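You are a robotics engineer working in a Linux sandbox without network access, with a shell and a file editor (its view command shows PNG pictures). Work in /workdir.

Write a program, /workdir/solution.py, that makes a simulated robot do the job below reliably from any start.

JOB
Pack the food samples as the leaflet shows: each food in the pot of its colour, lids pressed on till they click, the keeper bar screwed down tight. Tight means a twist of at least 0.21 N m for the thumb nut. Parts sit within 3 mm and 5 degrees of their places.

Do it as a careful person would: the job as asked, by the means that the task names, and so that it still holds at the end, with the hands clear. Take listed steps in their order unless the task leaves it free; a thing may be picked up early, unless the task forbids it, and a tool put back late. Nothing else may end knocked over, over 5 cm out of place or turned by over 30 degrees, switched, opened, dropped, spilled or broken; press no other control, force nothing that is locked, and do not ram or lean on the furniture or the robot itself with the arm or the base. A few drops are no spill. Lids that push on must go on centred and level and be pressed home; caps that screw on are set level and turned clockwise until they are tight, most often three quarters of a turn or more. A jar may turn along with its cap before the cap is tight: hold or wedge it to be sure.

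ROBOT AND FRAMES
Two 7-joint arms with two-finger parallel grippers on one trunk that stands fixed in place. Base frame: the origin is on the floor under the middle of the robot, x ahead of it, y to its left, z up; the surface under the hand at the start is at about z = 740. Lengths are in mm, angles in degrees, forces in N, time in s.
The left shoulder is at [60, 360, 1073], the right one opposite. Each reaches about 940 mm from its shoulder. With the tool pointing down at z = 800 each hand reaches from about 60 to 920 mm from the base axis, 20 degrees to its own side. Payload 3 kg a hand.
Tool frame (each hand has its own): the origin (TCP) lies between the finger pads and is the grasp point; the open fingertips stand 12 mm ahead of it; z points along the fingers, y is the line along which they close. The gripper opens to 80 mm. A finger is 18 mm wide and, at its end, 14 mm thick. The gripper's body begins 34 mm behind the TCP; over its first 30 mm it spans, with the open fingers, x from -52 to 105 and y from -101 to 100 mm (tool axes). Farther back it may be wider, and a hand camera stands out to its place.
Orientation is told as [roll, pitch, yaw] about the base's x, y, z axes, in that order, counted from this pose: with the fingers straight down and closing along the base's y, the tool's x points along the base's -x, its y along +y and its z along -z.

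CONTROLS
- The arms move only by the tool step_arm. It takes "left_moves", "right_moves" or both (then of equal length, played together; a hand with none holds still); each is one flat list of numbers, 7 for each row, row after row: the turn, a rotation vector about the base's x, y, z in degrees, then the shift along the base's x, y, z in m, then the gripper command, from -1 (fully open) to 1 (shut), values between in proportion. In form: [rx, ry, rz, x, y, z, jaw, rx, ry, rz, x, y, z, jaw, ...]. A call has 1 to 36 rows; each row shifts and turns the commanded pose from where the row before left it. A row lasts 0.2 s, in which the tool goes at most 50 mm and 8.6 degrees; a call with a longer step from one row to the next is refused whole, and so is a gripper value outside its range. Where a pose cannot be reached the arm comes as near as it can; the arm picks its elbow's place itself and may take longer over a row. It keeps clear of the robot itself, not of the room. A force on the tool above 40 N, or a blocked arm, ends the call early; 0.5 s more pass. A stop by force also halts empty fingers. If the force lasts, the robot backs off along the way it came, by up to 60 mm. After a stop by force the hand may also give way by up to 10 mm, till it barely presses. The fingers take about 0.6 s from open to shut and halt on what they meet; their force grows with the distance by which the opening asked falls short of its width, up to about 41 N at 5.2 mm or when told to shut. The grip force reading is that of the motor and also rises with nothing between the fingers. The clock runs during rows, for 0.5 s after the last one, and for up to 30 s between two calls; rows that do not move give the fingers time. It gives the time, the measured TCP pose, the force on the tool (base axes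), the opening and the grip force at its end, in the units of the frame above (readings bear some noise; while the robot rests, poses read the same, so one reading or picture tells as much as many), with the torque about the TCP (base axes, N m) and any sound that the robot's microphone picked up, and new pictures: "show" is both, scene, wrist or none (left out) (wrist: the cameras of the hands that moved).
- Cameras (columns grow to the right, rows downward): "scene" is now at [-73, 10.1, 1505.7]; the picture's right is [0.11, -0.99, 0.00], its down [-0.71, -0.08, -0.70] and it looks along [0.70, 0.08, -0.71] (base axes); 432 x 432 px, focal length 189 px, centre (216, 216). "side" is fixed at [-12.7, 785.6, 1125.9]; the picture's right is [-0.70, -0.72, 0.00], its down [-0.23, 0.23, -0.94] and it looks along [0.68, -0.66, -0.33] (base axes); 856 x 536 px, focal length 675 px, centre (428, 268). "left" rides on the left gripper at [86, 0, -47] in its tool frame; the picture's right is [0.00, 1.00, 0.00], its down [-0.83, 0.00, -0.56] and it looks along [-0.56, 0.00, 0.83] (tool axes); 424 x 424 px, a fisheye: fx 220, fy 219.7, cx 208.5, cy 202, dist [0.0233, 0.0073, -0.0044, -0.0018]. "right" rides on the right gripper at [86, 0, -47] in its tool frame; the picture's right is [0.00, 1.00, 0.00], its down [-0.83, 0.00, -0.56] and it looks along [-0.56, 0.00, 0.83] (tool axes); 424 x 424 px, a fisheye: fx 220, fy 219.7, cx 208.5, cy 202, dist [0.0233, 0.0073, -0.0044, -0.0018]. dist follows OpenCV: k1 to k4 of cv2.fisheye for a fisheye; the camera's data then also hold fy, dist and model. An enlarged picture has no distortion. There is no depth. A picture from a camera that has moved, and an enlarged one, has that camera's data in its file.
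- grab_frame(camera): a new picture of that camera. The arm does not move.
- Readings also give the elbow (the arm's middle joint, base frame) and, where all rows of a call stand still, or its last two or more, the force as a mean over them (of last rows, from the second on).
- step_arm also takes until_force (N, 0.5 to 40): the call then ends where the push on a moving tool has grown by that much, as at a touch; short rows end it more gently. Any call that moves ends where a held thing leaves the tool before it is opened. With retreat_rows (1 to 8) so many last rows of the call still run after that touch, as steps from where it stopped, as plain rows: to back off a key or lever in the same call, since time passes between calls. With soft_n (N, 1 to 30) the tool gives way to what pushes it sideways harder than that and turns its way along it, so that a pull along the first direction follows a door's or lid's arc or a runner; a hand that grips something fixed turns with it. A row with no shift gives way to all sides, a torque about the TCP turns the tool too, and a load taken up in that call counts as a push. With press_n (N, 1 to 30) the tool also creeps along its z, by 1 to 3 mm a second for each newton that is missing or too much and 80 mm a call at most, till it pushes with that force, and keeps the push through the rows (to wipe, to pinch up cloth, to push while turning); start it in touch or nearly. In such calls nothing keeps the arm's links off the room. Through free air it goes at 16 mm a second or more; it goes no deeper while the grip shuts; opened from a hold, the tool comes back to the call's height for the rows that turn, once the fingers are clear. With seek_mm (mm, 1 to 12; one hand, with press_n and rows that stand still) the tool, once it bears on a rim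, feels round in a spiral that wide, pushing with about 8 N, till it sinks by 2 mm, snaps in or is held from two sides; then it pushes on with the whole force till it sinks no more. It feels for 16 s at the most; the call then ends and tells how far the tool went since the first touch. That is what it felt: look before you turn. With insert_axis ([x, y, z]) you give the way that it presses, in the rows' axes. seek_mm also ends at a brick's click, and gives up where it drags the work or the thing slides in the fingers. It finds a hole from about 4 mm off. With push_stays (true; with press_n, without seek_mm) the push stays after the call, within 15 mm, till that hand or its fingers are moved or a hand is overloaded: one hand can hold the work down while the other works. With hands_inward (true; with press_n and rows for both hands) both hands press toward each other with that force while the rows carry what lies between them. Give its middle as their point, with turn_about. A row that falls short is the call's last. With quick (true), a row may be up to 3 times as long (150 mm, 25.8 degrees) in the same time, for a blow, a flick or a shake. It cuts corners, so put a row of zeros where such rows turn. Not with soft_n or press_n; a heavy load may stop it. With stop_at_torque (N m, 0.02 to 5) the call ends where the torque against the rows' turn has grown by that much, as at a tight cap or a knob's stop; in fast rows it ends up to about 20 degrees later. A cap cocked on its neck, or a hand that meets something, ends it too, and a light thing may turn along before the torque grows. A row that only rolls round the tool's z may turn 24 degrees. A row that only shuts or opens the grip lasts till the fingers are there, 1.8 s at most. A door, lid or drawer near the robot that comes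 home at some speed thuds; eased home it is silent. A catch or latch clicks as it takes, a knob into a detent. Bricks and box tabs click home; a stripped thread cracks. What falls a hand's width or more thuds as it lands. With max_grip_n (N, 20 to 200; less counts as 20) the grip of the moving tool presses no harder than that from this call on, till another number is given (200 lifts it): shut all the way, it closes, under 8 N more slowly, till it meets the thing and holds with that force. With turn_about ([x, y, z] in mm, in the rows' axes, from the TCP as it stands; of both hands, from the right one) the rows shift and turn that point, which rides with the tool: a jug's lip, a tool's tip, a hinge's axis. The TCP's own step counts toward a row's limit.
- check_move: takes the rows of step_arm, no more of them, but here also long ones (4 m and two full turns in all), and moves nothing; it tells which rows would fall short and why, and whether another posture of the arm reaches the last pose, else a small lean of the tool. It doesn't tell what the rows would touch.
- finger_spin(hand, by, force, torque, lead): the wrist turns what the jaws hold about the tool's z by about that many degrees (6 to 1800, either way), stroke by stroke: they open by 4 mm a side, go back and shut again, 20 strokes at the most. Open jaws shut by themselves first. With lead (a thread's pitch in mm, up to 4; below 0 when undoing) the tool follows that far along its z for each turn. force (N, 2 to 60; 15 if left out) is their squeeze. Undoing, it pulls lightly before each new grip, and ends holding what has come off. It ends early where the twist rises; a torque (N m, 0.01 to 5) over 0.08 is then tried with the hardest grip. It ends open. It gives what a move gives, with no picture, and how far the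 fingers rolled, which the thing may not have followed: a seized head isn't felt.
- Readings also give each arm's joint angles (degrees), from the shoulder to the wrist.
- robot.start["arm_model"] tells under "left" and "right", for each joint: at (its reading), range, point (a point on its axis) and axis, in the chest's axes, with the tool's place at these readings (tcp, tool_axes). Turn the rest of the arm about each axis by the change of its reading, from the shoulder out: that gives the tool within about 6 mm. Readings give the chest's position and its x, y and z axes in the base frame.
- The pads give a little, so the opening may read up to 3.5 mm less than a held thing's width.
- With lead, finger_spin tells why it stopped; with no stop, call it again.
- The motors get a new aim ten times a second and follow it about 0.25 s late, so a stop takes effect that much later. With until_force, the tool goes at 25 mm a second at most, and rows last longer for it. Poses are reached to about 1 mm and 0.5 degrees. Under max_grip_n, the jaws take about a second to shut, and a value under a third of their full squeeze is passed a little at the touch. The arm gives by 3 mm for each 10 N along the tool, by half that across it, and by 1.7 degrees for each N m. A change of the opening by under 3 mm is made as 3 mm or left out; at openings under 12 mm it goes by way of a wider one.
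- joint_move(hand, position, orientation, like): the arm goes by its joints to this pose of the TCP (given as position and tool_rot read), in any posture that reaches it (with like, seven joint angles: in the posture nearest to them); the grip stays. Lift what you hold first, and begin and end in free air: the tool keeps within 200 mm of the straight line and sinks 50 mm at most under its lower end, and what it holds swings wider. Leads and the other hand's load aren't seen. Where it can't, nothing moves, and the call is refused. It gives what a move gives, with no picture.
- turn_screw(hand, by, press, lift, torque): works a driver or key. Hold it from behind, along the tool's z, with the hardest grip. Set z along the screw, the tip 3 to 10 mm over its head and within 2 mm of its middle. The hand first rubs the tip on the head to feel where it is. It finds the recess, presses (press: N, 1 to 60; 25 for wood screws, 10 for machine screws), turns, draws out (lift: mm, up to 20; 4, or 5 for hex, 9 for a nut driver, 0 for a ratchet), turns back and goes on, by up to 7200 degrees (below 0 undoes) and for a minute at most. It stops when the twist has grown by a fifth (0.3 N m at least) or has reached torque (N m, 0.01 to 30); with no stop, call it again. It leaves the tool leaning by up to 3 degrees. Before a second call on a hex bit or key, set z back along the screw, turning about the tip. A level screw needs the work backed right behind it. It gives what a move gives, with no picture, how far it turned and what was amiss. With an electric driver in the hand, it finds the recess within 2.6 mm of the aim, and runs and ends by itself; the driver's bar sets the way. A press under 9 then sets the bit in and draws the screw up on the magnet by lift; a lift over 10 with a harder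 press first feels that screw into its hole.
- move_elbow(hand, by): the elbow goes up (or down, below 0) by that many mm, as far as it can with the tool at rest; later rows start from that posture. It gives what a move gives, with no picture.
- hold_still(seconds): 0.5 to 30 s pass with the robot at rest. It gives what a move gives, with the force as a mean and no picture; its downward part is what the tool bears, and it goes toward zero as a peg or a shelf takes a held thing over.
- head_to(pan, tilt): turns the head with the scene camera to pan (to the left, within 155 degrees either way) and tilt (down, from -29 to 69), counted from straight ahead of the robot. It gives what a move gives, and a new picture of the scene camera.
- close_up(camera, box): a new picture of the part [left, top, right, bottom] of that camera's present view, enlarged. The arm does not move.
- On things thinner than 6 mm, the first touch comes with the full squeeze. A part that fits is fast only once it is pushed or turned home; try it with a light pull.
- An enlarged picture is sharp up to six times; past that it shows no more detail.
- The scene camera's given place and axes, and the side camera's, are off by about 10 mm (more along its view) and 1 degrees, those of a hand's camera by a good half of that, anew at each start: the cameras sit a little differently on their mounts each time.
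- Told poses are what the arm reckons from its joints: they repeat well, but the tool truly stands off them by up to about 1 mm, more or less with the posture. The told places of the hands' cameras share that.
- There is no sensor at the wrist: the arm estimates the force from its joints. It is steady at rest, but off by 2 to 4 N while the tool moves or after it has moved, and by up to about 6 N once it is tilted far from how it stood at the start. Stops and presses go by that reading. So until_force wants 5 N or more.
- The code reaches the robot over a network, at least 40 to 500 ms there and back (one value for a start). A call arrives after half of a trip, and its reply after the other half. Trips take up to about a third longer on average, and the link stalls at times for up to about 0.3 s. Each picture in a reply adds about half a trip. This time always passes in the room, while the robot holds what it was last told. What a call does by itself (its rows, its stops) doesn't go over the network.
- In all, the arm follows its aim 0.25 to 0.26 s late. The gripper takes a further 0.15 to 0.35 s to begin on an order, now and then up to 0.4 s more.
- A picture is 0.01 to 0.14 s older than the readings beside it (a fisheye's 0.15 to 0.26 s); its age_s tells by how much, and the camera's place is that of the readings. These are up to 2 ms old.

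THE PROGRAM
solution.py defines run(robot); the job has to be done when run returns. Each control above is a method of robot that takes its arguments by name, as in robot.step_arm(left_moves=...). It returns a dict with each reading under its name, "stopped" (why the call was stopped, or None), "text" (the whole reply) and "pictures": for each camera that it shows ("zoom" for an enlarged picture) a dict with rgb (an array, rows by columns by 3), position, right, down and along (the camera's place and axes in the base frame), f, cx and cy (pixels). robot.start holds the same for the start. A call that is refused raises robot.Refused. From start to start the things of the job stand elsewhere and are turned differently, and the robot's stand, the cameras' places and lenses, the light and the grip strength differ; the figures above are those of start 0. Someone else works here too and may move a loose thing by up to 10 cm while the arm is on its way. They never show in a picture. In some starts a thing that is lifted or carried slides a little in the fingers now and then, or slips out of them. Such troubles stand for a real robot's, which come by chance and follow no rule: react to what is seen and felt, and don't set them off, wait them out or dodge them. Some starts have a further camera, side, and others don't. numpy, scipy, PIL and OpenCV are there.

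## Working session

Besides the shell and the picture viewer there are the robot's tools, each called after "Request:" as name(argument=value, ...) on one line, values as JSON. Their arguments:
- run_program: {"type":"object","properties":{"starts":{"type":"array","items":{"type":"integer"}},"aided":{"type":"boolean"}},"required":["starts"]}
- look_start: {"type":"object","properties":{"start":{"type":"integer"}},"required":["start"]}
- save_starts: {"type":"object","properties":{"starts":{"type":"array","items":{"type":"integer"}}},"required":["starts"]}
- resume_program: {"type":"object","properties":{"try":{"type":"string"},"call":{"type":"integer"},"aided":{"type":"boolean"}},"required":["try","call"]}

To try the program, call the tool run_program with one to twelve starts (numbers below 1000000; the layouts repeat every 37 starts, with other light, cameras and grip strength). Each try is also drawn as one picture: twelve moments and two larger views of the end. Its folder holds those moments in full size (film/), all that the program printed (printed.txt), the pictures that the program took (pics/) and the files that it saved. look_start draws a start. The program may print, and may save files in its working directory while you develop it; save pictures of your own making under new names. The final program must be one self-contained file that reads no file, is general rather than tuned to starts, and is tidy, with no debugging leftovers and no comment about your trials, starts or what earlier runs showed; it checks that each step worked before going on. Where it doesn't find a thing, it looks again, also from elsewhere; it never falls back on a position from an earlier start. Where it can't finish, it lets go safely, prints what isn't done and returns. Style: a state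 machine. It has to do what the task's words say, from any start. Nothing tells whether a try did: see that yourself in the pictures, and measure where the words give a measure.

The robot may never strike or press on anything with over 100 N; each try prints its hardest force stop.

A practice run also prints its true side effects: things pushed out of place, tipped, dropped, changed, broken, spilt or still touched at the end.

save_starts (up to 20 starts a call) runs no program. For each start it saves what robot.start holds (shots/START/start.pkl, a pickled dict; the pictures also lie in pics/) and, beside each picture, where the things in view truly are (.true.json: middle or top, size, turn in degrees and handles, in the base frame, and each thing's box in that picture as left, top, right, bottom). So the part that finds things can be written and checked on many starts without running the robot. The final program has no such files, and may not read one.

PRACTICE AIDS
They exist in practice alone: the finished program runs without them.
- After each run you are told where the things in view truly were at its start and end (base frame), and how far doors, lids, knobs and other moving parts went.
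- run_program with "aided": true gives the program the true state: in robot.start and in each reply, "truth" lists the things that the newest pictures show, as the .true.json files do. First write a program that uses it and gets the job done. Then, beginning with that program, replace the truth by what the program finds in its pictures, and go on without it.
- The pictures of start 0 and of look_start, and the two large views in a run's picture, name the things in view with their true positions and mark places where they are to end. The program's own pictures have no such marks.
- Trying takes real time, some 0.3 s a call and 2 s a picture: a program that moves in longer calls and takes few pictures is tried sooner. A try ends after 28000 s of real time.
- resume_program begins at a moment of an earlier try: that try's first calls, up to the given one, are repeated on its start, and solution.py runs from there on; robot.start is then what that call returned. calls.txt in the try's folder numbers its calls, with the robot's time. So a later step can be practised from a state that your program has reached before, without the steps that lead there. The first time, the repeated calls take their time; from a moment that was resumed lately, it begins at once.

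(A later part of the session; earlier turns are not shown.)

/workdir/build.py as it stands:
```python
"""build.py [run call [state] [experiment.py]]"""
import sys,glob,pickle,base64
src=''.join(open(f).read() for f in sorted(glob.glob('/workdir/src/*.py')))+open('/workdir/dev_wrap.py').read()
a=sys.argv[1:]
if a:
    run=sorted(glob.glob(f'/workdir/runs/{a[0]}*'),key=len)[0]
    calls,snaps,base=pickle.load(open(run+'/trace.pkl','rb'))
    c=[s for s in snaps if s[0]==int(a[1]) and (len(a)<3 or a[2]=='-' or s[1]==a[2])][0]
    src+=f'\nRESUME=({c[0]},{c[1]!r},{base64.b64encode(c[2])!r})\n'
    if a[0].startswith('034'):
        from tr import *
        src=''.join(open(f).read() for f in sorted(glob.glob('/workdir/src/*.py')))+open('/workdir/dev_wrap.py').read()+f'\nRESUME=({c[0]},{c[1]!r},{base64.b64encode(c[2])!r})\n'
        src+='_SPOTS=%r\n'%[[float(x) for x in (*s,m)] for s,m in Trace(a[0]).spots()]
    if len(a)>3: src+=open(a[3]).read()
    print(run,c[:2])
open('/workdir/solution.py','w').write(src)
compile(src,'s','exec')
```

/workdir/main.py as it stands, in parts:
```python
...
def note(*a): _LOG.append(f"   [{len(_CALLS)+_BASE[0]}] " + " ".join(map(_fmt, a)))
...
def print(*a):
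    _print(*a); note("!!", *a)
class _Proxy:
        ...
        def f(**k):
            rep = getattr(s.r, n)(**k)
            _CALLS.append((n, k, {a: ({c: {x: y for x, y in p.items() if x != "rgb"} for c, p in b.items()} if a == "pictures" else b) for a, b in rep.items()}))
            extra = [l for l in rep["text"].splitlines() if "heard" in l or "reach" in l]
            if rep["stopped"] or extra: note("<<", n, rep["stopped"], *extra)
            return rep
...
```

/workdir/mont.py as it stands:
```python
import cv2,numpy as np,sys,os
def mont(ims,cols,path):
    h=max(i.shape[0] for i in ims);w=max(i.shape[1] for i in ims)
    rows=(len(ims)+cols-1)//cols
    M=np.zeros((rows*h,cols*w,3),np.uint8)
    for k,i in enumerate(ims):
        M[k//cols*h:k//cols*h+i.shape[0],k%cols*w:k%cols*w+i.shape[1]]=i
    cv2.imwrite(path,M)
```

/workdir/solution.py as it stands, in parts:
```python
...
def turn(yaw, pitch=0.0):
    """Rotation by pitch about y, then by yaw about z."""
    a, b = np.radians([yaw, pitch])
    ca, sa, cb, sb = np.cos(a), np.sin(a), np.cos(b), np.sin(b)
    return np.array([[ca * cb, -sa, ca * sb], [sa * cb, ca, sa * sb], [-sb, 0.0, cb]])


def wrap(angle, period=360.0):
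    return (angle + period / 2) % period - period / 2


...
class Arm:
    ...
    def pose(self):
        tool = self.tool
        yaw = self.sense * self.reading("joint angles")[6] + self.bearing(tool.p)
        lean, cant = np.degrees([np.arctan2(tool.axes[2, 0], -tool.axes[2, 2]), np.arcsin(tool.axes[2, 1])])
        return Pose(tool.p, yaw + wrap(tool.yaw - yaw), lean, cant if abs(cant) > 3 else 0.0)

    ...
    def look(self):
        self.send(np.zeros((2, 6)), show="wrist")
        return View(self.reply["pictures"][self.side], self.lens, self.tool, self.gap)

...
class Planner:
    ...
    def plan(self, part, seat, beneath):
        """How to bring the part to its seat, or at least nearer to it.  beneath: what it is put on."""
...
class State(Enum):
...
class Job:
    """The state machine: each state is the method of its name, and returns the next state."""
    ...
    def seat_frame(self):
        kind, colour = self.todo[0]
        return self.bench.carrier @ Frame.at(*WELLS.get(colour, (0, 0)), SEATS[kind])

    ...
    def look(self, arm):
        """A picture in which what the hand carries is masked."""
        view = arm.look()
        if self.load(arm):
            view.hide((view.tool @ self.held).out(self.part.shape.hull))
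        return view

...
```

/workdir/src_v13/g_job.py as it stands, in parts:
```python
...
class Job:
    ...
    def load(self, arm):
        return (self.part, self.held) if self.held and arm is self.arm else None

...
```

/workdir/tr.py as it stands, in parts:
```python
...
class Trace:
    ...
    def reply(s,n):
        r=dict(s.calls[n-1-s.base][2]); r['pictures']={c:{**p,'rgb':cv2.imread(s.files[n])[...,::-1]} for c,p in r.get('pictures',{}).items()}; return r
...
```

View /workdir/v2.png

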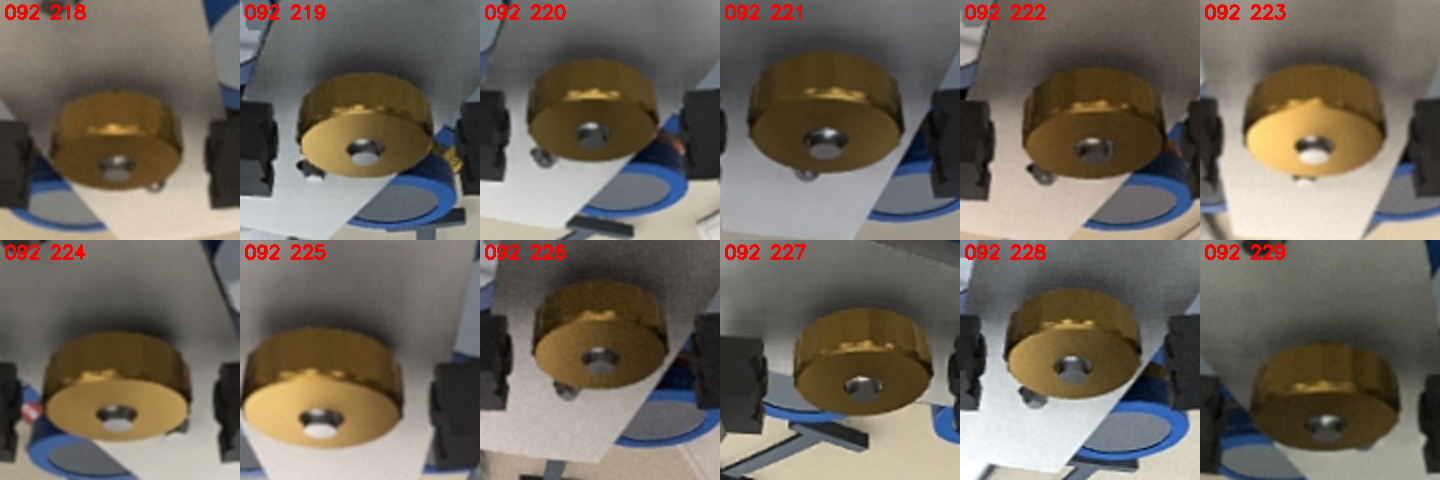

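View /workdir/v.png

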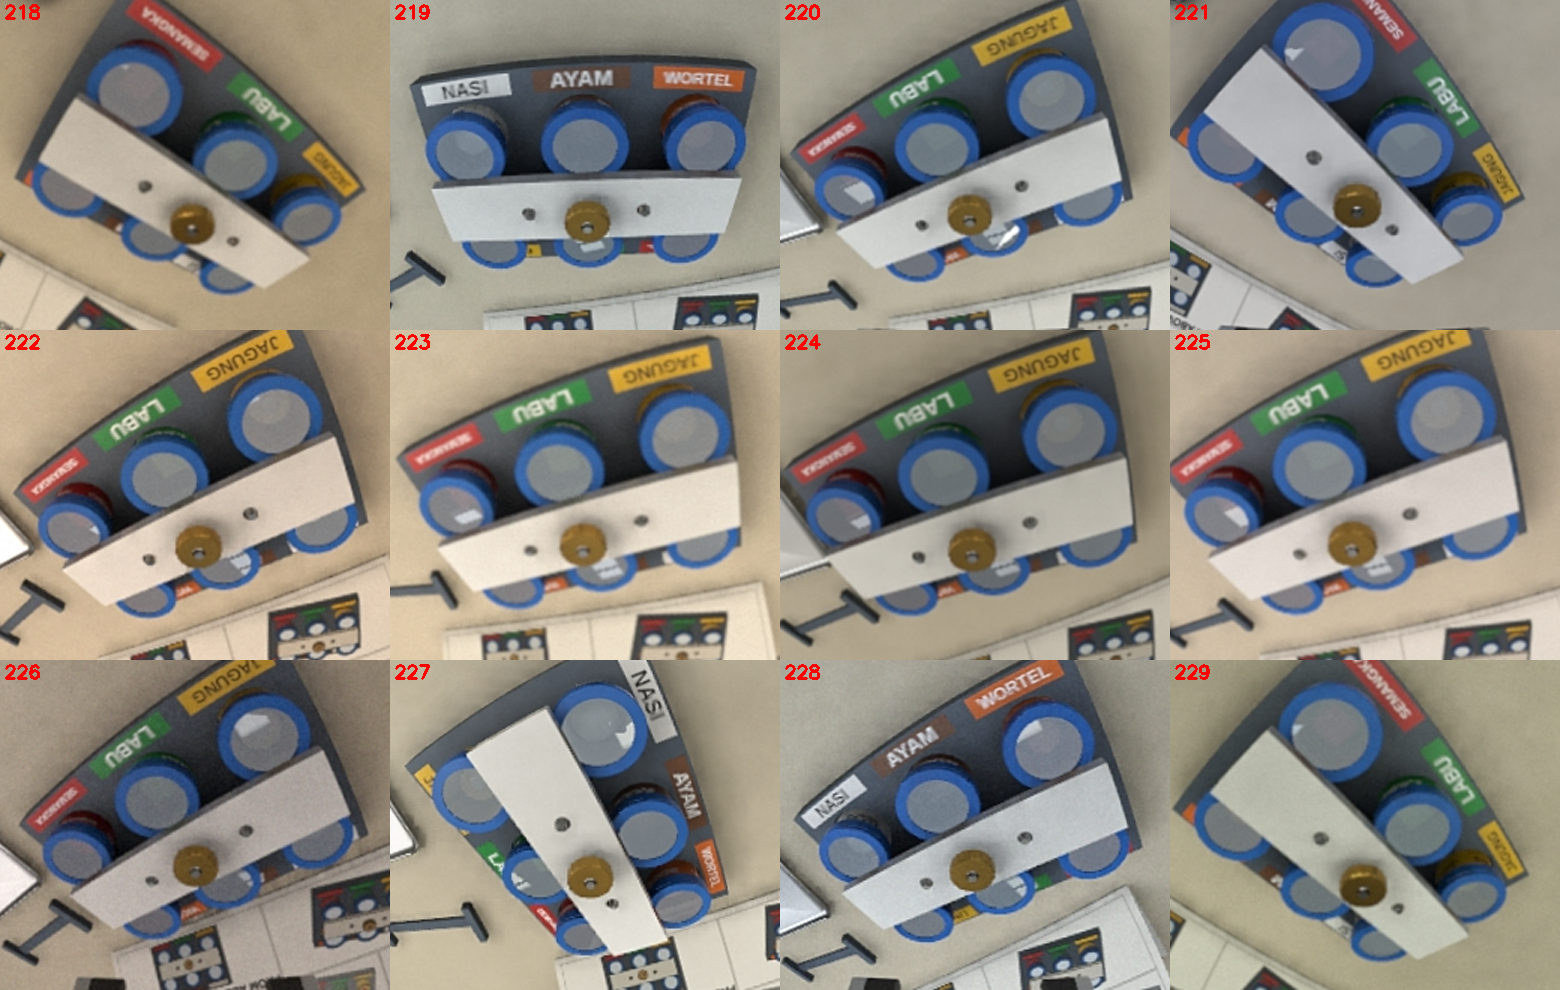

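```bash
cd /workdir; ls runs/092_start223; for s in 223 224; do echo == $s; grep -n "left the tool" runs/092_start$s/calls.txt | cut -c1-250; done; grep -c "thud\|crack" runs/092_*/calls.txt; head -5 runs/092_start223/calls.txt | cut -c1-250; cat pics.py; ls start0/pics
```

```text
calls.txt
film
film.png
pics
printed.txt
solution.py
== 223
== 224
runs/092_start218/calls.txt:0
runs/092_start219/calls.txt:0
runs/092_start220/calls.txt:0
runs/092_start221/calls.txt:0
runs/092_start222/calls.txt:0
runs/092_start223/calls.txt:0
runs/092_start224/calls.txt:0
runs/092_start225/calls.txt:0
runs/092_start226/calls.txt:0
runs/092_start227/calls.txt:0
runs/092_start228/calls.txt:0
runs/092_start229/calls.txt:0
1 1.0 s step_arm
2 2.0 s step_arm
3 3.5 s step_arm
4 4.5 s step_arm
5 6.7 s step_arm
import sys,glob,os,cv2
from mont import mont
d=sorted(glob.glob(f'runs/{sys.argv[1]}*'),key=len)[0]; a,b=int(sys.argv[2]),int(sys.argv[3]); ims=[]
for f in sorted(glob.glob(d+'/pics/*.png'),key=lambda x:int(os.path.basename(x).split('_')[0]))[a:b]:
    im=cv2.imread(f)[95:355,80:340].copy(); cv2.putText(im,os.path.basename(f)[:-4],(4,18),0,0.5,(0,0,255),1); ims.append(im)
mont(ims,6,'v.png')
000_left.json
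000_left.png
000_right.json
000_right.png
000_scene.json
000_scene.png
000_side.json
000_side.png
```

```bash
cd /workdir; for s in 223 224; do echo == $s; grep -n "hold_still" runs/092_start$s/calls.txt; ls runs/092_start$s/pics/*.png | wc -l; done; python3 - <<'E'
import glob,os,json
for s in (223,224):
    fs=sorted(glob.glob(f'runs/092_start{s}/pics/*.png'),key=lambda x:int(os.path.basename(x).split('_')[0]))
    print(s,' '.join(f"{i}{os.path.basename(f).split('_')[1][0]}:{round(json.load(open(f[:-3]+'json')).get('position',[0,0,0])[2])}" for i,f in enumerate(fs)))
E
```

```text
== 223
118:118 224.1 s hold_still
730:730 1344.8 s hold_still
149
== 224
427:427 877.4 s hold_still
700:700 1497.7 s hold_still
142
223 0s:1506 1l:1075 2r:1132 3s:1144 4r:1106 5r:1106 6l:1108 7l:1109 8l:1109 9l:1109 10r:975 11r:960 12r:960 13r:935 14r:1001 15l:978 16l:962 17l:963 18l:936 19l:1004 20l:886 21l:819 22l:793 23l:893 24l:889 25l:921 26l:849 27l:822 28l:922 29l:925 30l:931 31l:860 32l:830 33l:930 34l:935 35r:927 36r:858 37r:828 38r:982 39r:981 40r:981 41r:928 42r:856 43r:829 44r:928 45r:935 46l:930 47l:859 48l:832 49l:931 50l:935 51l:886 52l:819 53l:794 54l:894 55l:931 56l:860 57l:831 58l:931 59l:936 60r:893 61r:821 62r:796 63r:892 64r:934 65l:868 66l:805 67l:778 68l:875 69l:909 70r:912 71r:840 72r:812 73r:907 74l:915 75l:843 76l:814 77l:910 78l:954 79r:912 80r:841 81r:812 82r:908 83r:952 84r:912 85r:840 86r:813 87r:908 88r:952 89l:907 90l:834 91l:806 92l:901 93l:946 94l:873 95l:803 96l:776 97l:877 98l:983 99l:910 100l:894 101l:823 102l:795 103l:895 104l:930 105l:904 106l:832 107l:804 108l:903 109l:940 110l:903 111l:832 112l:804 113l:905 114l:938 115l:903 116l:832 117l:804 118l:903 119l:941 120l:929 121l:870 122l:846 123l:947 124l:904 125l:832 126l:804 127l:904 128l:940 129r:913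 130r:841 131r:814 132r:902 133l:904 134l:832 135l:804 136l:903 137l:956 138l:909 139l:835 140l:807 141l:907 142l:874 143l:873 144l:874 145l:873 146l:872 147l:874 148l:983
224 0s:1502 1l:1126 2r:1034 3s:1273 4r:1108 5r:1108 6l:1108 7l:1109 8l:1109 9l:1109 10r:977 11r:962 12r:962 13r:937 14r:1002 15l:978 16l:962 17l:962 18l:937 19l:1004 20l:885 21l:819 22l:794 23l:894 24l:930 25l:858 26l:831 27l:931 28l:934 29l:931 30l:859 31l:830 32l:930 33l:939 34l:930 35l:859 36l:831 37l:930 38l:935 39l:930 40l:860 41l:830 42l:930 43l:935 44l:931 45l:859 46l:930 47l:858 48l:830 49l:930 50l:937 51l:931 52l:860 53l:831 54l:930 55l:938 56r:913 57r:841 58r:814 59r:910 60r:954 61r:914 62r:842 63r:814 64r:910 65r:955 66l:915 67l:842 68l:814 69l:911 70l:955 71r:914 72r:842 73r:814 74r:910 75r:954 76r:914 77r:842 78r:814 79r:910 80r:954 81r:914 82r:842 83r:814 84r:910 85r:955 86l:904 87l:832 88l:803 89l:903 90l:941 91l:903 92l:831 93l:804 94l:903 95l:940 96l:903 97l:832 98l:804 99l:904 100l:942 101l:904 102l:832 103l:804 104l:983 105l:984 106l:983 107l:982 108l:984 109l:982 110l:903 111l:831 112l:803 113l:903 114l:941 115l:904 116l:832 117l:804 118l:904 119l:943 120l:904 121l:832 122l:804 123l:904 124l:942 125r:916 126r:844 127r:815 128r:903 129r:956 130l:907 131l:835 132l:808 133l:907 134l:874 135l:873 136l:873 137l:873 138l:873 139l:873 140l:874 141l:983
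```

View /workdir/runs/092_start223/film.png

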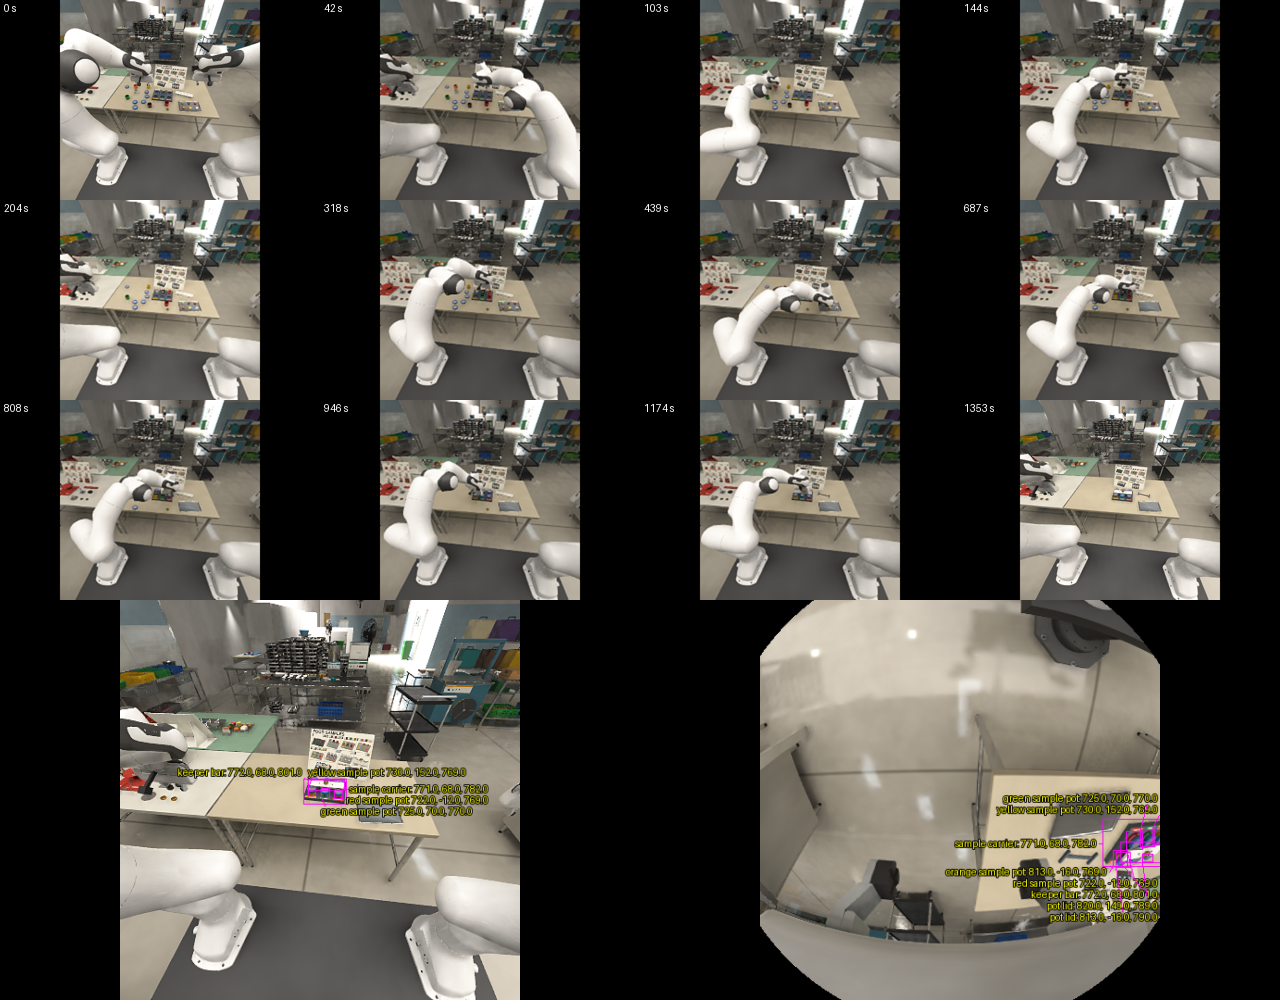

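```bash
cd /workdir; python3 - <<'E'
import glob,os,cv2
from mont import mont
ims=[]
for s,idx in ((223,(36,37,38)),(224,(102,103,104))):
    fs=sorted(glob.glob(f'runs/092_start{s}/pics/*.png'),key=lambda x:int(os.path.basename(x).split('_')[0]))
    for i in idx:
        im=cv2.resize(cv2.imread(fs[i])[60:380,50:370],(220,220)); cv2.putText(im,f'{s} {i}',(4,18),0,0.5,(0,0,255),1); ims.append(im)
mont(ims,6,'v.png')
E
cat dev_wrap.py | head -80; ls shots | head -3; python3 -c "
import json,glob
f=sorted(glob.glob('/workdir/shots/*/pics/*scene*.true.json'))[0]; d=json.load(open(f)); print(type(d), json.dumps(d)[:1500])"
```

```text
# ======== development wrapper
import pickle, io, base64, time, traceback
np.set_printoptions(suppress=True, linewidth=220, precision=2)
_LOG, _SNAP, _CALLS = [], [], []
_SHAPES = {"POT": POT, "LID": LID, "NUT": NUT, "BAR": BAR, **{k: v[1] for k, v in FOODS.items()}}
def _fmt(v):
    if isinstance(v, Pose): return f"<{v.p.round(0)} y{v.yaw:.0f} l{v.lean:.0f}>"
    if isinstance(v, (float, np.floating)): return f"{v:.2f}"
    return str(v)
def note(*a): _LOG.append(f"   [{len(_CALLS)+_BASE[0]}] " + " ".join(map(_fmt, a)))
_BASE = [0]
_print = print
def print(*a):
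    _print(*a); note("!!", *a)
class _Proxy:
    def __init__(s, r): s.r, s.start, s.Refused = r, r.start, r.Refused
    def __getattr__(s, n):
        def f(**k):
            rep = getattr(s.r, n)(**k)
            _CALLS.append((n, k, {a: ({c: {x: y for x, y in p.items() if x != "rgb"} for c, p in b.items()} if a == "pictures" else b) for a, b in rep.items()}))
            extra = [l for l in rep["text"].splitlines() if "heard" in l or "reach" in l]
            if rep["stopped"] or extra: note("<<", n, rep["stopped"], *extra)
            return rep
        return f
class _P(pickle.Pickler):
    def persistent_id(s, o):
        if isinstance(o, _Proxy): return "robot"
        if isinstance(o, Shape): return next(k for k, v in _SHAPES.items() if v is o)  # forms only
        if isinstance(o, View): return "view"
        if isinstance(o, dict) and "text" in o and "stopped" in o or isinstance(o, dict) and "arm_model" in o: return "reply"
        if isinstance(o, type) and o.__name__ in ("Job","Arm","Bench","Planner","Part","Frame","Pose","Lens","Plan","Step","State","Fit") : return "cls " + o.__name__
def restore(blob, robot):
    class U(pickle.Unpickler):
        def persistent_load(s, k):
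            if k.startswith("cls "): return globals()[k[4:]]
            return {"robot": robot, "view": None, "reply": robot.start, **_SHAPES}[k]
    job = U(io.BytesIO(blob)).load()
    for p in job.bench.parts:
        if "shape" in vars(p): p.form = vars(p).pop("shape"); p.colour = vars(p).pop("tint").replace("inside ", ""); p.pitch = 0
    if "stand" not in vars(job.bench): job.bench.stand = None; job.planner.failed = []
    class R: start = {**_MODEL, **(robot.start or {})}; Refused = robot.Refused
    if robot.start:
        R.start["arm_model"] = _MODEL["arm_model"]
        fresh = Job(R)
        for new, old in [(fresh, job), (fresh.bench, job.bench), (fresh.planner, job.planner), *zip(fresh.arms, job.arms)]:
            for k, v in vars(new).items():
                if k not in vars(old) or k == "roll_range": setattr(old, k, v)
    if not vars(job.bench).get("spots") and "_SPOTS" in globals(): job.bench.spots = [(np.array(s[:3]), s[3]) for s in _SPOTS]
    if "shoulders" not in vars(job.bench): job.bench.shoulders = [a.shoulder for a in job.arms]
    return job
_enter = Job.enter
def _traced(self, state):
    b = io.BytesIO(); _P(b).dump(self); _SNAP.append((len(_CALLS) + _BASE[0], state.name, b.getvalue()))
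    _LOG.append(f"[{len(_CALLS)+_BASE[0]}] {state.name} {tuple(self.todo[0]) if self.todo and state.name in ('CHOOSE',) else ''} t={_CALLS[-1][2]['time'] if _CALLS else 0:.0f}")
    return _enter(self, state)
Job.enter = _traced
RESUME = None
_MODEL = {'arm_model': {'left': {'at': [11.53, 13.68, 4.18, 106.82, -1.13, 59.46, 16.17], 'range': [[-164.0, 164.0], [-99.0, 99.0], [-164.0, 164.0], [6.0, 174.0], [-164.0, 164.0], [-33.0, 179.0], [-209.0, 119.0]], 'point': [[60.0, 360.0, 0.0], [60.0, 360.0, 0.0], [133.2, 345.1, 307.0], [210.3, 323.2, 287.6], [568.9, 220.9, 164.0], [568.9, 220.9, 164.0], [653.5, 196.3, 57.2]], 'axis': [[0.0, 0.0, -1.0], [0.1999, 0.9798, 0.0], [-0.2317, 0.0473, -0.9716], [0.2688, 0.963, -0.0173], [-0.8279, 0.2402, 0.5069], [0.2784, 0.9605, -0.0003], [-0.0012, 0.0006, 1.0]], 'slides': [False, False, False, False, False, False, False], 'tcp': [653.6, 196.3, -42.8], 'tool_axes': [[-1.0, 0.0, -0.0012], [0.0, 1.0, -0.0006], [0.0012, -0.0006, -1.0]]}, 'right': {'at': [-1.08, -8.04, 0.59, 129.79, 0.08, 58.26, -0.53], 'range': [[-164.0, 164.0], [-99.0, 99.0], [-164.0, 164.0], [6.0, 174.0], [-164.0, 164.0], [-33.0, 179.0], [-209.0, 119.0]], 'point': [[60.0, -360.0, 0.0], [60.0, -360.0, 0.0], [15.8, -359.2, 312.9], [97.5, -359.9, 324.4], [467.4, -363.3, 192.5], [467.4, -363.3, 192.5], [555.4, -364.2, 85.5]], 'axis': [[0.0, 0.0, 1.0], [0.0189, 0.9998, 0.0], [-0.1399, 0.0026, 0.9902], [0.0088, 1.0, -0.0014], [0.8503, -0.0082, -0.5262], [0.0095, 1.0, -0.0002], [-0.0001, -0.0002, -1.0]], 'slides': [False, False, False, False, False, False, False], 'tcp': [555.4, -364.2, -14.5], 'tool_axes': [[-1.0, 0.0003, 0.0001], [0.0003, 1.0, -0.0002], [-0.0001, -0.0002, -1.0]]}}}
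def run(robot):
    robot = _Proxy(robot)
    try:
        if RESUME:
            _BASE[0] = RESUME[0]; job = restore(base64.b64decode(RESUME[2]), robot)
            globals().get("experiment", lambda j, s: j.run(s))(job, State[RESUME[1]])
        else: Job(robot).run()
    except Exception:
        _print(traceback.format_exc()[-700:]); _LOG.append(traceback.format_exc())
    finally:
        open("log.txt", "w").write("\n".join(_LOG) + "\n")
        pickle.dump((_CALLS, _SNAP, _BASE[0]), open("trace.pkl", "wb"))
0
1
10
<class 'dict'> {"time_s": 0.0, "things": [{"name": "sample carrier", "centre": [675.0, 7.0, 782.0], "size": [250.0, 188.0, 84.0], "yaw": -89.0, "tilt": 0, "foot_top_z": [740.0, 824.0], "box": [210, 203, 258, 233]}, {"name": "white sample pot", "centre": [735.0, 320.0, 762.0], "size": [50.0, 50.0, 45.0], "yaw": -91.0, "tilt": 0, "foot_top_z": [740.0, 785.0], "box": [177, 199, 186, 210]}, {"name": "rice ball", "centre": [517.0, -347.0, 756.0], "size": [30.0, 29.0, 25.0], "yaw": -81.0, "tilt": 0, "foot_top_z": [744.0, 769.0], "box": [302, 243, 309, 250]}, {"name": "brown sample pot", "centre": [652.0, 252.0, 762.0], "size": [50.0, 50.0, 45.0], "yaw": -66.0, "tilt": 0, "foot_top_z": [740.0, 785.0], "box": [185, 209, 194, 221]}, {"name": "chicken bite", "centre": [592.0, -281.0, 755.0], "size": [31.0, 25.0, 23.0], "yaw": -67.0, "tilt": 0, "foot_top_z": [744.0, 767.0]}, {"name": "orange sample pot", "centre": [766.0, 449.0, 762.0], "size": [50.0, 50.0, 45.0], "yaw": -122.0, "tilt": 0, "foot_top_z": [740.0, 785.0], "box": [157, 194, 166, 204]}, {"name": "carrot round", "centre": [529.0, -203.0, 755.0], "size": [27.0, 27.0, 22.0], "yaw": -95.0, "tilt": 0, "foot_top_z": [744.0, 766.0], "box": [272, 239, 278, 245]}, {"name": "yellow sample pot", "centre": [750.0,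 193.0, 762.0], "size": [50.0, 50.0, 45.0], "yaw": 139.0, "tilt": 0, "foot_top_z": [740.0, 785.0], "box": [199, 199, 207, 210]}, {"name": "small corn round", "centre": [523.0, -275.0, 754.0], "size": [31.0, 29.0, 21.0], "yaw": -88.0, "tilt": 
```

View /workdir/v.png

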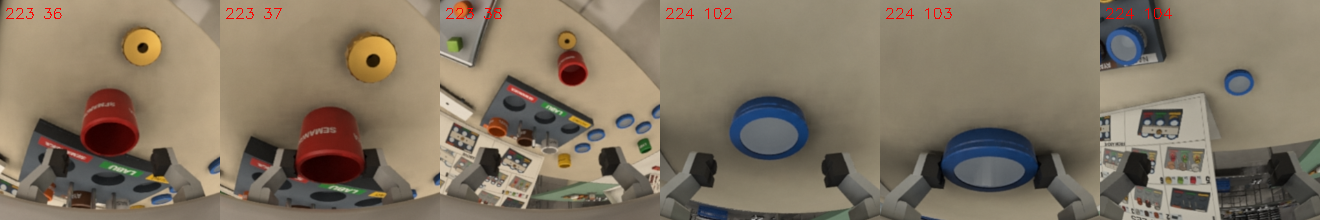

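```bash
cd /workdir; cat > xfood.py <<'E'

_NAMES={"orange":"carrot","brown":"chicken","white":"rice","red":"watermelon","green":"chayote","yellow":"corn"}
def _tr(self,tag):
    arm=self.arm; arm.look(); t=arm.reply.get('truth'); t=t['things'] if isinstance(t,dict) else t
    col=self.todo[0].colour
    f=next((x for x in t if _NAMES[col] in x['name']),None); p=next((x for x in t if x['name'].startswith(col)),None)
    if f:
        c=np.array(p['centre']) if p else self.seat_frame.p
        d=(np.array(f['centre'])-c)@turn(arm.pose.yaw)
        note('FOOD',tag,_NAMES[col],arm.side,'lean',round(arm.pose.lean),d,'tilt',f.get('tilt'),'yaw',round(wrap(f['yaw']-arm.pose.yaw,90)),'pot-seat',((c-self.seat_frame.p)@turn(arm.pose.yaw))[:2],arm.gap,arm.squeeze)
_lg=Job.let_go
def _let(self,*a):
    food=self.part.kind=='food' and not self.plan.stop
    if food: _tr(self,'before')
    _lg(self,*a)
    if food: _tr(self,'after ')
Job.let_go=_let
_ch=Job.choose
Job.choose=lambda self: State.DONE if self.todo[0].kind=='lid' else _ch(self)
E
python3 build.py; cat xfood.py >> solution.py
```

```text
(no output)
```

Request:
run_program(starts=[218,222,223,227,228], aided=true)

```text
start 218: the program ran to its end; ended at 560 s after 301 calls; force stops 0; side effects: none; picture: runs/093_start218/film.png
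truly, at the start (base frame, mm): sample carrier middle [527.0, 73.0, 782.0], turned -87.0 degrees; white sample pot middle [628.0, 342.0, 762.0], turned -101.0 degrees; rice ball middle [385.0, -294.0, 756.0], turned -74.0 degrees; brown sample pot middle [545.0, 258.0, 762.0], turned -112.0 degrees; chicken bite middle [452.0, -220.0, 755.0], turned -60.0 degrees; orange sample pot middle [772.0, 392.0, 762.0], turned -17.0 degrees; carrot round middle [380.0, -150.0, 755.0], turned -88.0 degrees; yellow sample pot middle [662.0, 268.0, 762.0], turned 12.0 degrees; small corn round middle [382.0, -222.0, 754.0], turned -81.0 degrees; green sample pot middle [492.0, 512.0, 762.0], turned 172.0 degrees; chayote cube middle [450.0, -148.0, 755.0], turned -67.0 degrees; red sample pot middle [530.0, 385.0, 762.0], turned 144.0 degrees; watermelon cube middle [455.0, -291.0, 755.0], turned -53.0 degrees; keeper bar middle [592.0, -209.0, 757.0], turned -68.0 degrees; pot lid middle [578.0, 473.0, 747.0], turned -14.0 degrees; pot lid middle [366.0, 20.0, 747.0], turned 47.0 degrees
truly, at the end (base frame, mm): sample carrier middle [527.0, 73.0, 782.0], turned -87.0 degrees; white sample pot middle [569.0, 157.0, 769.0], turned -52.0 degrees; rice ball middle [567.0, 157.0, 763.0], turned -89.0 degrees; brown sample pot middle [573.0, 76.0, 769.0], turned -113.0 degrees; chicken bite middle [573.0, 75.0, 762.0], turned -89.0 degrees; orange sample pot middle [578.0, -6.0, 769.0], turned -23.0 degrees; carrot round middle [579.0, -5.0, 762.0], turned -83.0 degrees; yellow sample pot middle [477.0, 151.0, 769.0], turned 16.0 degrees; small corn round middle [476.0, 152.0, 761.0], turned -77.0 degrees; green sample pot middle [482.0, 70.0, 769.0], turned 16.0 degrees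; chayote cube middle [481.0, 70.0, 762.0], turned -87.0 degrees; red sample pot middle [486.0, -12.0, 769.0], turned 148.0 degrees; watermelon cube middle [486.0, -12.0, 762.0], turned -86.0 degrees; keeper bar middle [592.0, -209.0, 757.0], turned -68.0 degrees; pot lid middle [578.0, 473.0, 747.0], turned -14.0 degrees; pot lid middle [366.0, 20.0, 747.0], turned 47.0 degrees

start 222: the program ran to its end; ended at 583 s after 304 calls; force stops 0; side effects: none; picture: runs/093_start222/film.png
truly, at the start (base frame, mm): sample carrier middle [675.0, 7.0, 782.0], turned -89.0 degrees; white sample pot middle [735.0, 320.0, 762.0], turned -91.0 degrees; rice ball middle [517.0, -347.0, 756.0], turned -81.0 degrees; brown sample pot middle [652.0, 252.0, 762.0], turned -66.0 degrees; chicken bite middle [593.0, -281.0, 755.0], turned -67.0 degrees; orange sample pot middle [766.0, 449.0, 762.0], turned -122.0 degrees; carrot round middle [529.0, -203.0, 755.0], turned -95.0 degrees; yellow sample pot middle [750.0, 193.0, 762.0], turned 139.0 degrees; small corn round middle [523.0, -275.0, 754.0], turned -88.0 degrees; green sample pot middle [563.0, 434.0, 762.0], turned -75.0 degrees; chayote cube middle [598.0, -209.0, 755.0], turned -74.0 degrees; red sample pot middle [672.0, 393.0, 762.0], turned -73.0 degrees; watermelon cube middle [587.0, -352.0, 755.0], turned -60.0 degrees; keeper bar middle [714.0, -291.0, 757.0], turned -79.0 degrees; pot lid middle [467.0, 489.0, 747.0], turned 43.0 degrees; pot lid middle [533.0, 349.0, 747.0], turned -71.0 degrees
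truly, at the end (base frame, mm): sample carrier middle [675.0, 7.0, 782.0], turned -89.0 degrees; white sample pot middle [720.0, 89.0, 769.0], turned -60.0 degrees; rice ball middle [719.0, 89.0, 763.0], turned -50.0 degrees; brown sample pot middle [720.0, 7.0, 769.0], turned -70.0 degrees; chicken bite middle [721.0, 7.0, 762.0], turned -86.0 degrees; orange sample pot middle [722.0, -74.0, 769.0], turned -121.0 degrees; carrot round middle [722.0, -73.0, 762.0], turned -94.0 degrees; yellow sample pot middle [627.0, 87.0, 769.0], turned 140.0 degrees; small corn round middle [626.0, 88.0, 761.0], turned -83.0 degrees; green sample pot middle [629.0, 6.0, 769.0], turned 125.0 degrees; chayote cube middle [627.0, 7.0, 762.0], turned 1.0 degrees; red sample pot middle [630.0, -75.0, 769.0], turned -73.0 degrees; watermelon cube middle [631.0, -75.0, 762.0], turned -89.0 degrees; keeper bar middle [714.0, -291.0, 757.0], turned -79.0 degrees; pot lid middle [467.0, 489.0, 747.0], turned 43.0 degrees; pot lid middle [533.0, 349.0, 747.0], turned -71.0 degrees

start 223: the program ran to its end; ended at 613 s after 336 calls; force stops 0; side effects: none; picture: runs/093_start223/film.png
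truly, at the start (base frame, mm): sample carrier middle [771.0, 69.0, 782.0], turned -92.0 degrees; white sample pot middle [792.0, 422.0, 762.0], turned 133.0 degrees; rice ball middle [592.0, -320.0, 756.0], turned -72.0 degrees; brown sample pot middle [574.0, 200.0, 762.0], turned -14.0 degrees; chicken bite middle [657.0, -243.0, 755.0], turned -58.0 degrees; orange sample pot middle [904.0, 464.0, 762.0], turned -111.0 degrees; carrot round middle [582.0, -176.0, 755.0], turned -86.0 degrees; yellow sample pot middle [915.0, 281.0, 762.0], turned 106.0 degrees; small corn round middle [587.0, -248.0, 754.0], turned -79.0 degrees; green sample pot middle [676.0, 496.0, 762.0], turned 120.0 degrees; chayote cube middle [652.0, -171.0, 755.0], turned -65.0 degrees; red sample pot middle [619.0, 12.0, 762.0], turned -145.0 degrees; watermelon cube middle [662.0, -315.0, 755.0], turned -51.0 degrees; keeper bar middle [816.0, -201.0, 757.0], turned -105.0 degrees; pot lid middle [635.0, 289.0, 747.0], turned -109.0 degrees; pot lid middle [732.0, 265.0, 747.0], turned -163.0 degrees
truly, at the end (base frame, mm): sample carrier middle [771.0, 69.0, 782.0], turned -92.0 degrees; white sample pot middle [820.0, 149.0, 769.0], turned 161.0 degrees; rice ball middle [818.0, 151.0, 763.0], turned -85.0 degrees; brown sample pot middle [817.0, 68.0, 769.0], turned -22.0 degrees; chicken bite middle [814.0, 72.0, 762.0], turned 4.0 degrees; orange sample pot middle [813.0, -14.0, 769.0], turned -119.0 degrees; carrot round middle [813.0, -14.0, 762.0], turned -107.0 degrees; yellow sample pot middle [728.0, 153.0, 769.0], turned 80.0 degrees; small corn round middle [727.0, 153.0, 761.0], turned -81.0 degrees; green sample pot middle [725.0, 70.0, 769.0], turned 107.0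 degrees; chayote cube middle [724.0, 70.0, 762.0], turned -3.0 degrees; red sample pot middle [720.0, -12.0, 769.0], turned -147.0 degrees; watermelon cube middle [720.0, -10.0, 762.0], turned -92.0 degrees; keeper bar middle [816.0, -201.0, 757.0], turned -105.0 degrees; pot lid middle [635.0, 289.0, 747.0], turned -109.0 degrees; pot lid middle [732.0, 265.0, 747.0], turned -163.0 degrees

start 227: the program ran to its end; ended at 673 s after 320 calls; force stops 0; side effects: none; picture: runs/093_start227/film.png
truly, at the start (base frame, mm): sample carrier middle [733.0, 21.0, 782.0], turned 0.0 degrees; white sample pot middle [728.0, 259.0, 762.0], turned -21.0 degrees; rice ball middle [535.0, -298.0, 756.0], turned -86.0 degrees; brown sample pot middle [814.0, 390.0, 762.0], turned -160.0 degrees; chicken bite middle [617.0, -240.0, 755.0], turned -72.0 degrees; orange sample pot middle [759.0, 559.0, 762.0], turned -67.0 degrees; carrot round middle [562.0, -156.0, 755.0], turned -100.0 degrees; yellow sample pot middle [827.0, 238.0, 762.0], turned -169.0 degrees; small corn round middle [549.0, -227.0, 754.0], turned -93.0 degrees; green sample pot middle [866.0, 506.0, 762.0], turned 30.0 degrees; chayote cube middle [630.0, -169.0, 755.0], turned -79.0 degrees; red sample pot middle [641.0, 264.0, 762.0], turned -88.0 degrees; watermelon cube middle [604.0, -310.0, 755.0], turned -65.0 degrees; keeper bar middle [771.0, -221.0, 757.0], turned -108.0 degrees; pot lid middle [660.0, 347.0, 747.0], turned -22.0 degrees; pot lid middle [511.0, 417.0, 747.0], turned -79.0 degrees
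truly, at the end (base frame, mm): sample carrier middle [733.0, 21.0, 782.0], turned 0.0 degrees; white sample pot middle [650.0, 66.0, 769.0], turned -25.0 degrees; rice ball middle [650.0, 65.0, 763.0], turned -73.0 degrees; brown sample pot middle [732.0, 66.0, 769.0], turned -89.0 degrees; chicken bite middle [732.0, 66.0, 762.0], turned 7.0 degrees; orange sample pot middle [814.0, 68.0, 769.0], turned -66.0 degrees; carrot round middle [814.0, 67.0, 762.0], turned -105.0 degrees; yellow sample pot middle [651.0, -26.0, 769.0], turned -178.0 degrees; small corn round middle [651.0, -25.0, 761.0], turned -88.0 degrees; green sample pot middle [732.0, -26.0, 769.0], turned 82.0 degrees; chayote cube middle [733.0, -24.0, 762.0], turned -89.0 degrees; red sample pot middle [815.0, -25.0, 769.0], turned -92.0 degrees; watermelon cube middle [812.0, -27.0, 762.0], turned -89.0 degrees; keeper bar middle [771.0, -221.0, 757.0], turned -108.0 degrees; pot lid middle [660.0, 347.0, 747.0], turned -22.0 degrees; pot lid middle [511.0, 417.0, 747.0], turned -79.0 degrees

start 228: the program ran to its end; ended at 698 s after 308 calls; force stops 0; side effects: none; picture: runs/093_start228/film.png
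truly, at the start (base frame, mm): sample carrier middle [577.0, 44.0, 782.0], turned 90.0 degrees; white sample pot middle [733.0, 417.0, 762.0], turned -14.0 degrees; rice ball middle [470.0, -339.0, 756.0], turned -81.0 degrees; brown sample pot middle [627.0, 234.0, 762.0], turned 135.0 degrees; chicken bite middle [546.0, -273.0, 755.0], turned -67.0 degrees; orange sample pot middle [416.0, 368.0, 762.0], turned 137.0 degrees; carrot round middle [482.0, -195.0, 755.0], turned -95.0 degrees; yellow sample pot middle [764.0, 256.0, 762.0], turned 102.0 degrees; small corn round middle [476.0, -267.0, 754.0], turned -88.0 degrees; green sample pot middle [674.0, 335.0, 762.0], turned -3.0 degrees; chayote cube middle [552.0, -201.0, 755.0], turned -74.0 degrees; red sample pot middle [581.0, 322.0, 762.0], turned 55.0 degrees; watermelon cube middle [540.0, -344.0, 755.0], turned -60.0 degrees; keeper bar middle [662.0, -256.0, 757.0], turned -94.0 degrees; pot lid middle [465.0, 537.0, 747.0], turned 8.0 degrees; pot lid middle [408.0, 154.0, 747.0], turned -4.0 degrees
truly, at the end (base frame, mm): sample carrier middle [577.0, 44.0, 782.0], turned 90.0 degrees; white sample pot middle [531.0, -38.0, 769.0], turned -20.0 degrees; rice ball middle [530.0, -42.0, 763.0], turned -74.0 degrees; brown sample pot middle [532.0, 43.0, 769.0], turned 5.0 degrees; chicken bite middle [531.0, 43.0, 762.0], turned -90.0 degrees; orange sample pot middle [531.0, 126.0, 769.0], turned 137.0 degrees; carrot round middle [531.0, 125.0, 762.0], turned -86.0 degrees; yellow sample pot middle [623.0, -38.0, 769.0], turned 102.0 degrees; small corn round middle [616.0, -37.0, 761.0], turned -83.0 degrees; green sample pot middle [623.0, 45.0, 769.0], turned -23.0 degrees; chayote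 cube middle [622.0, 44.0, 762.0], turned 0.0 degrees; red sample pot middle [623.0, 126.0, 769.0], turned 55.0 degrees; watermelon cube middle [622.0, 125.0, 762.0], turned -91.0 degrees; keeper bar middle [662.0, -256.0, 757.0], turned -94.0 degrees; pot lid middle [465.0, 537.0, 747.0], turned 8.0 degrees; pot lid middle [408.0, 154.0, 747.0], turned -4.0 degrees
```

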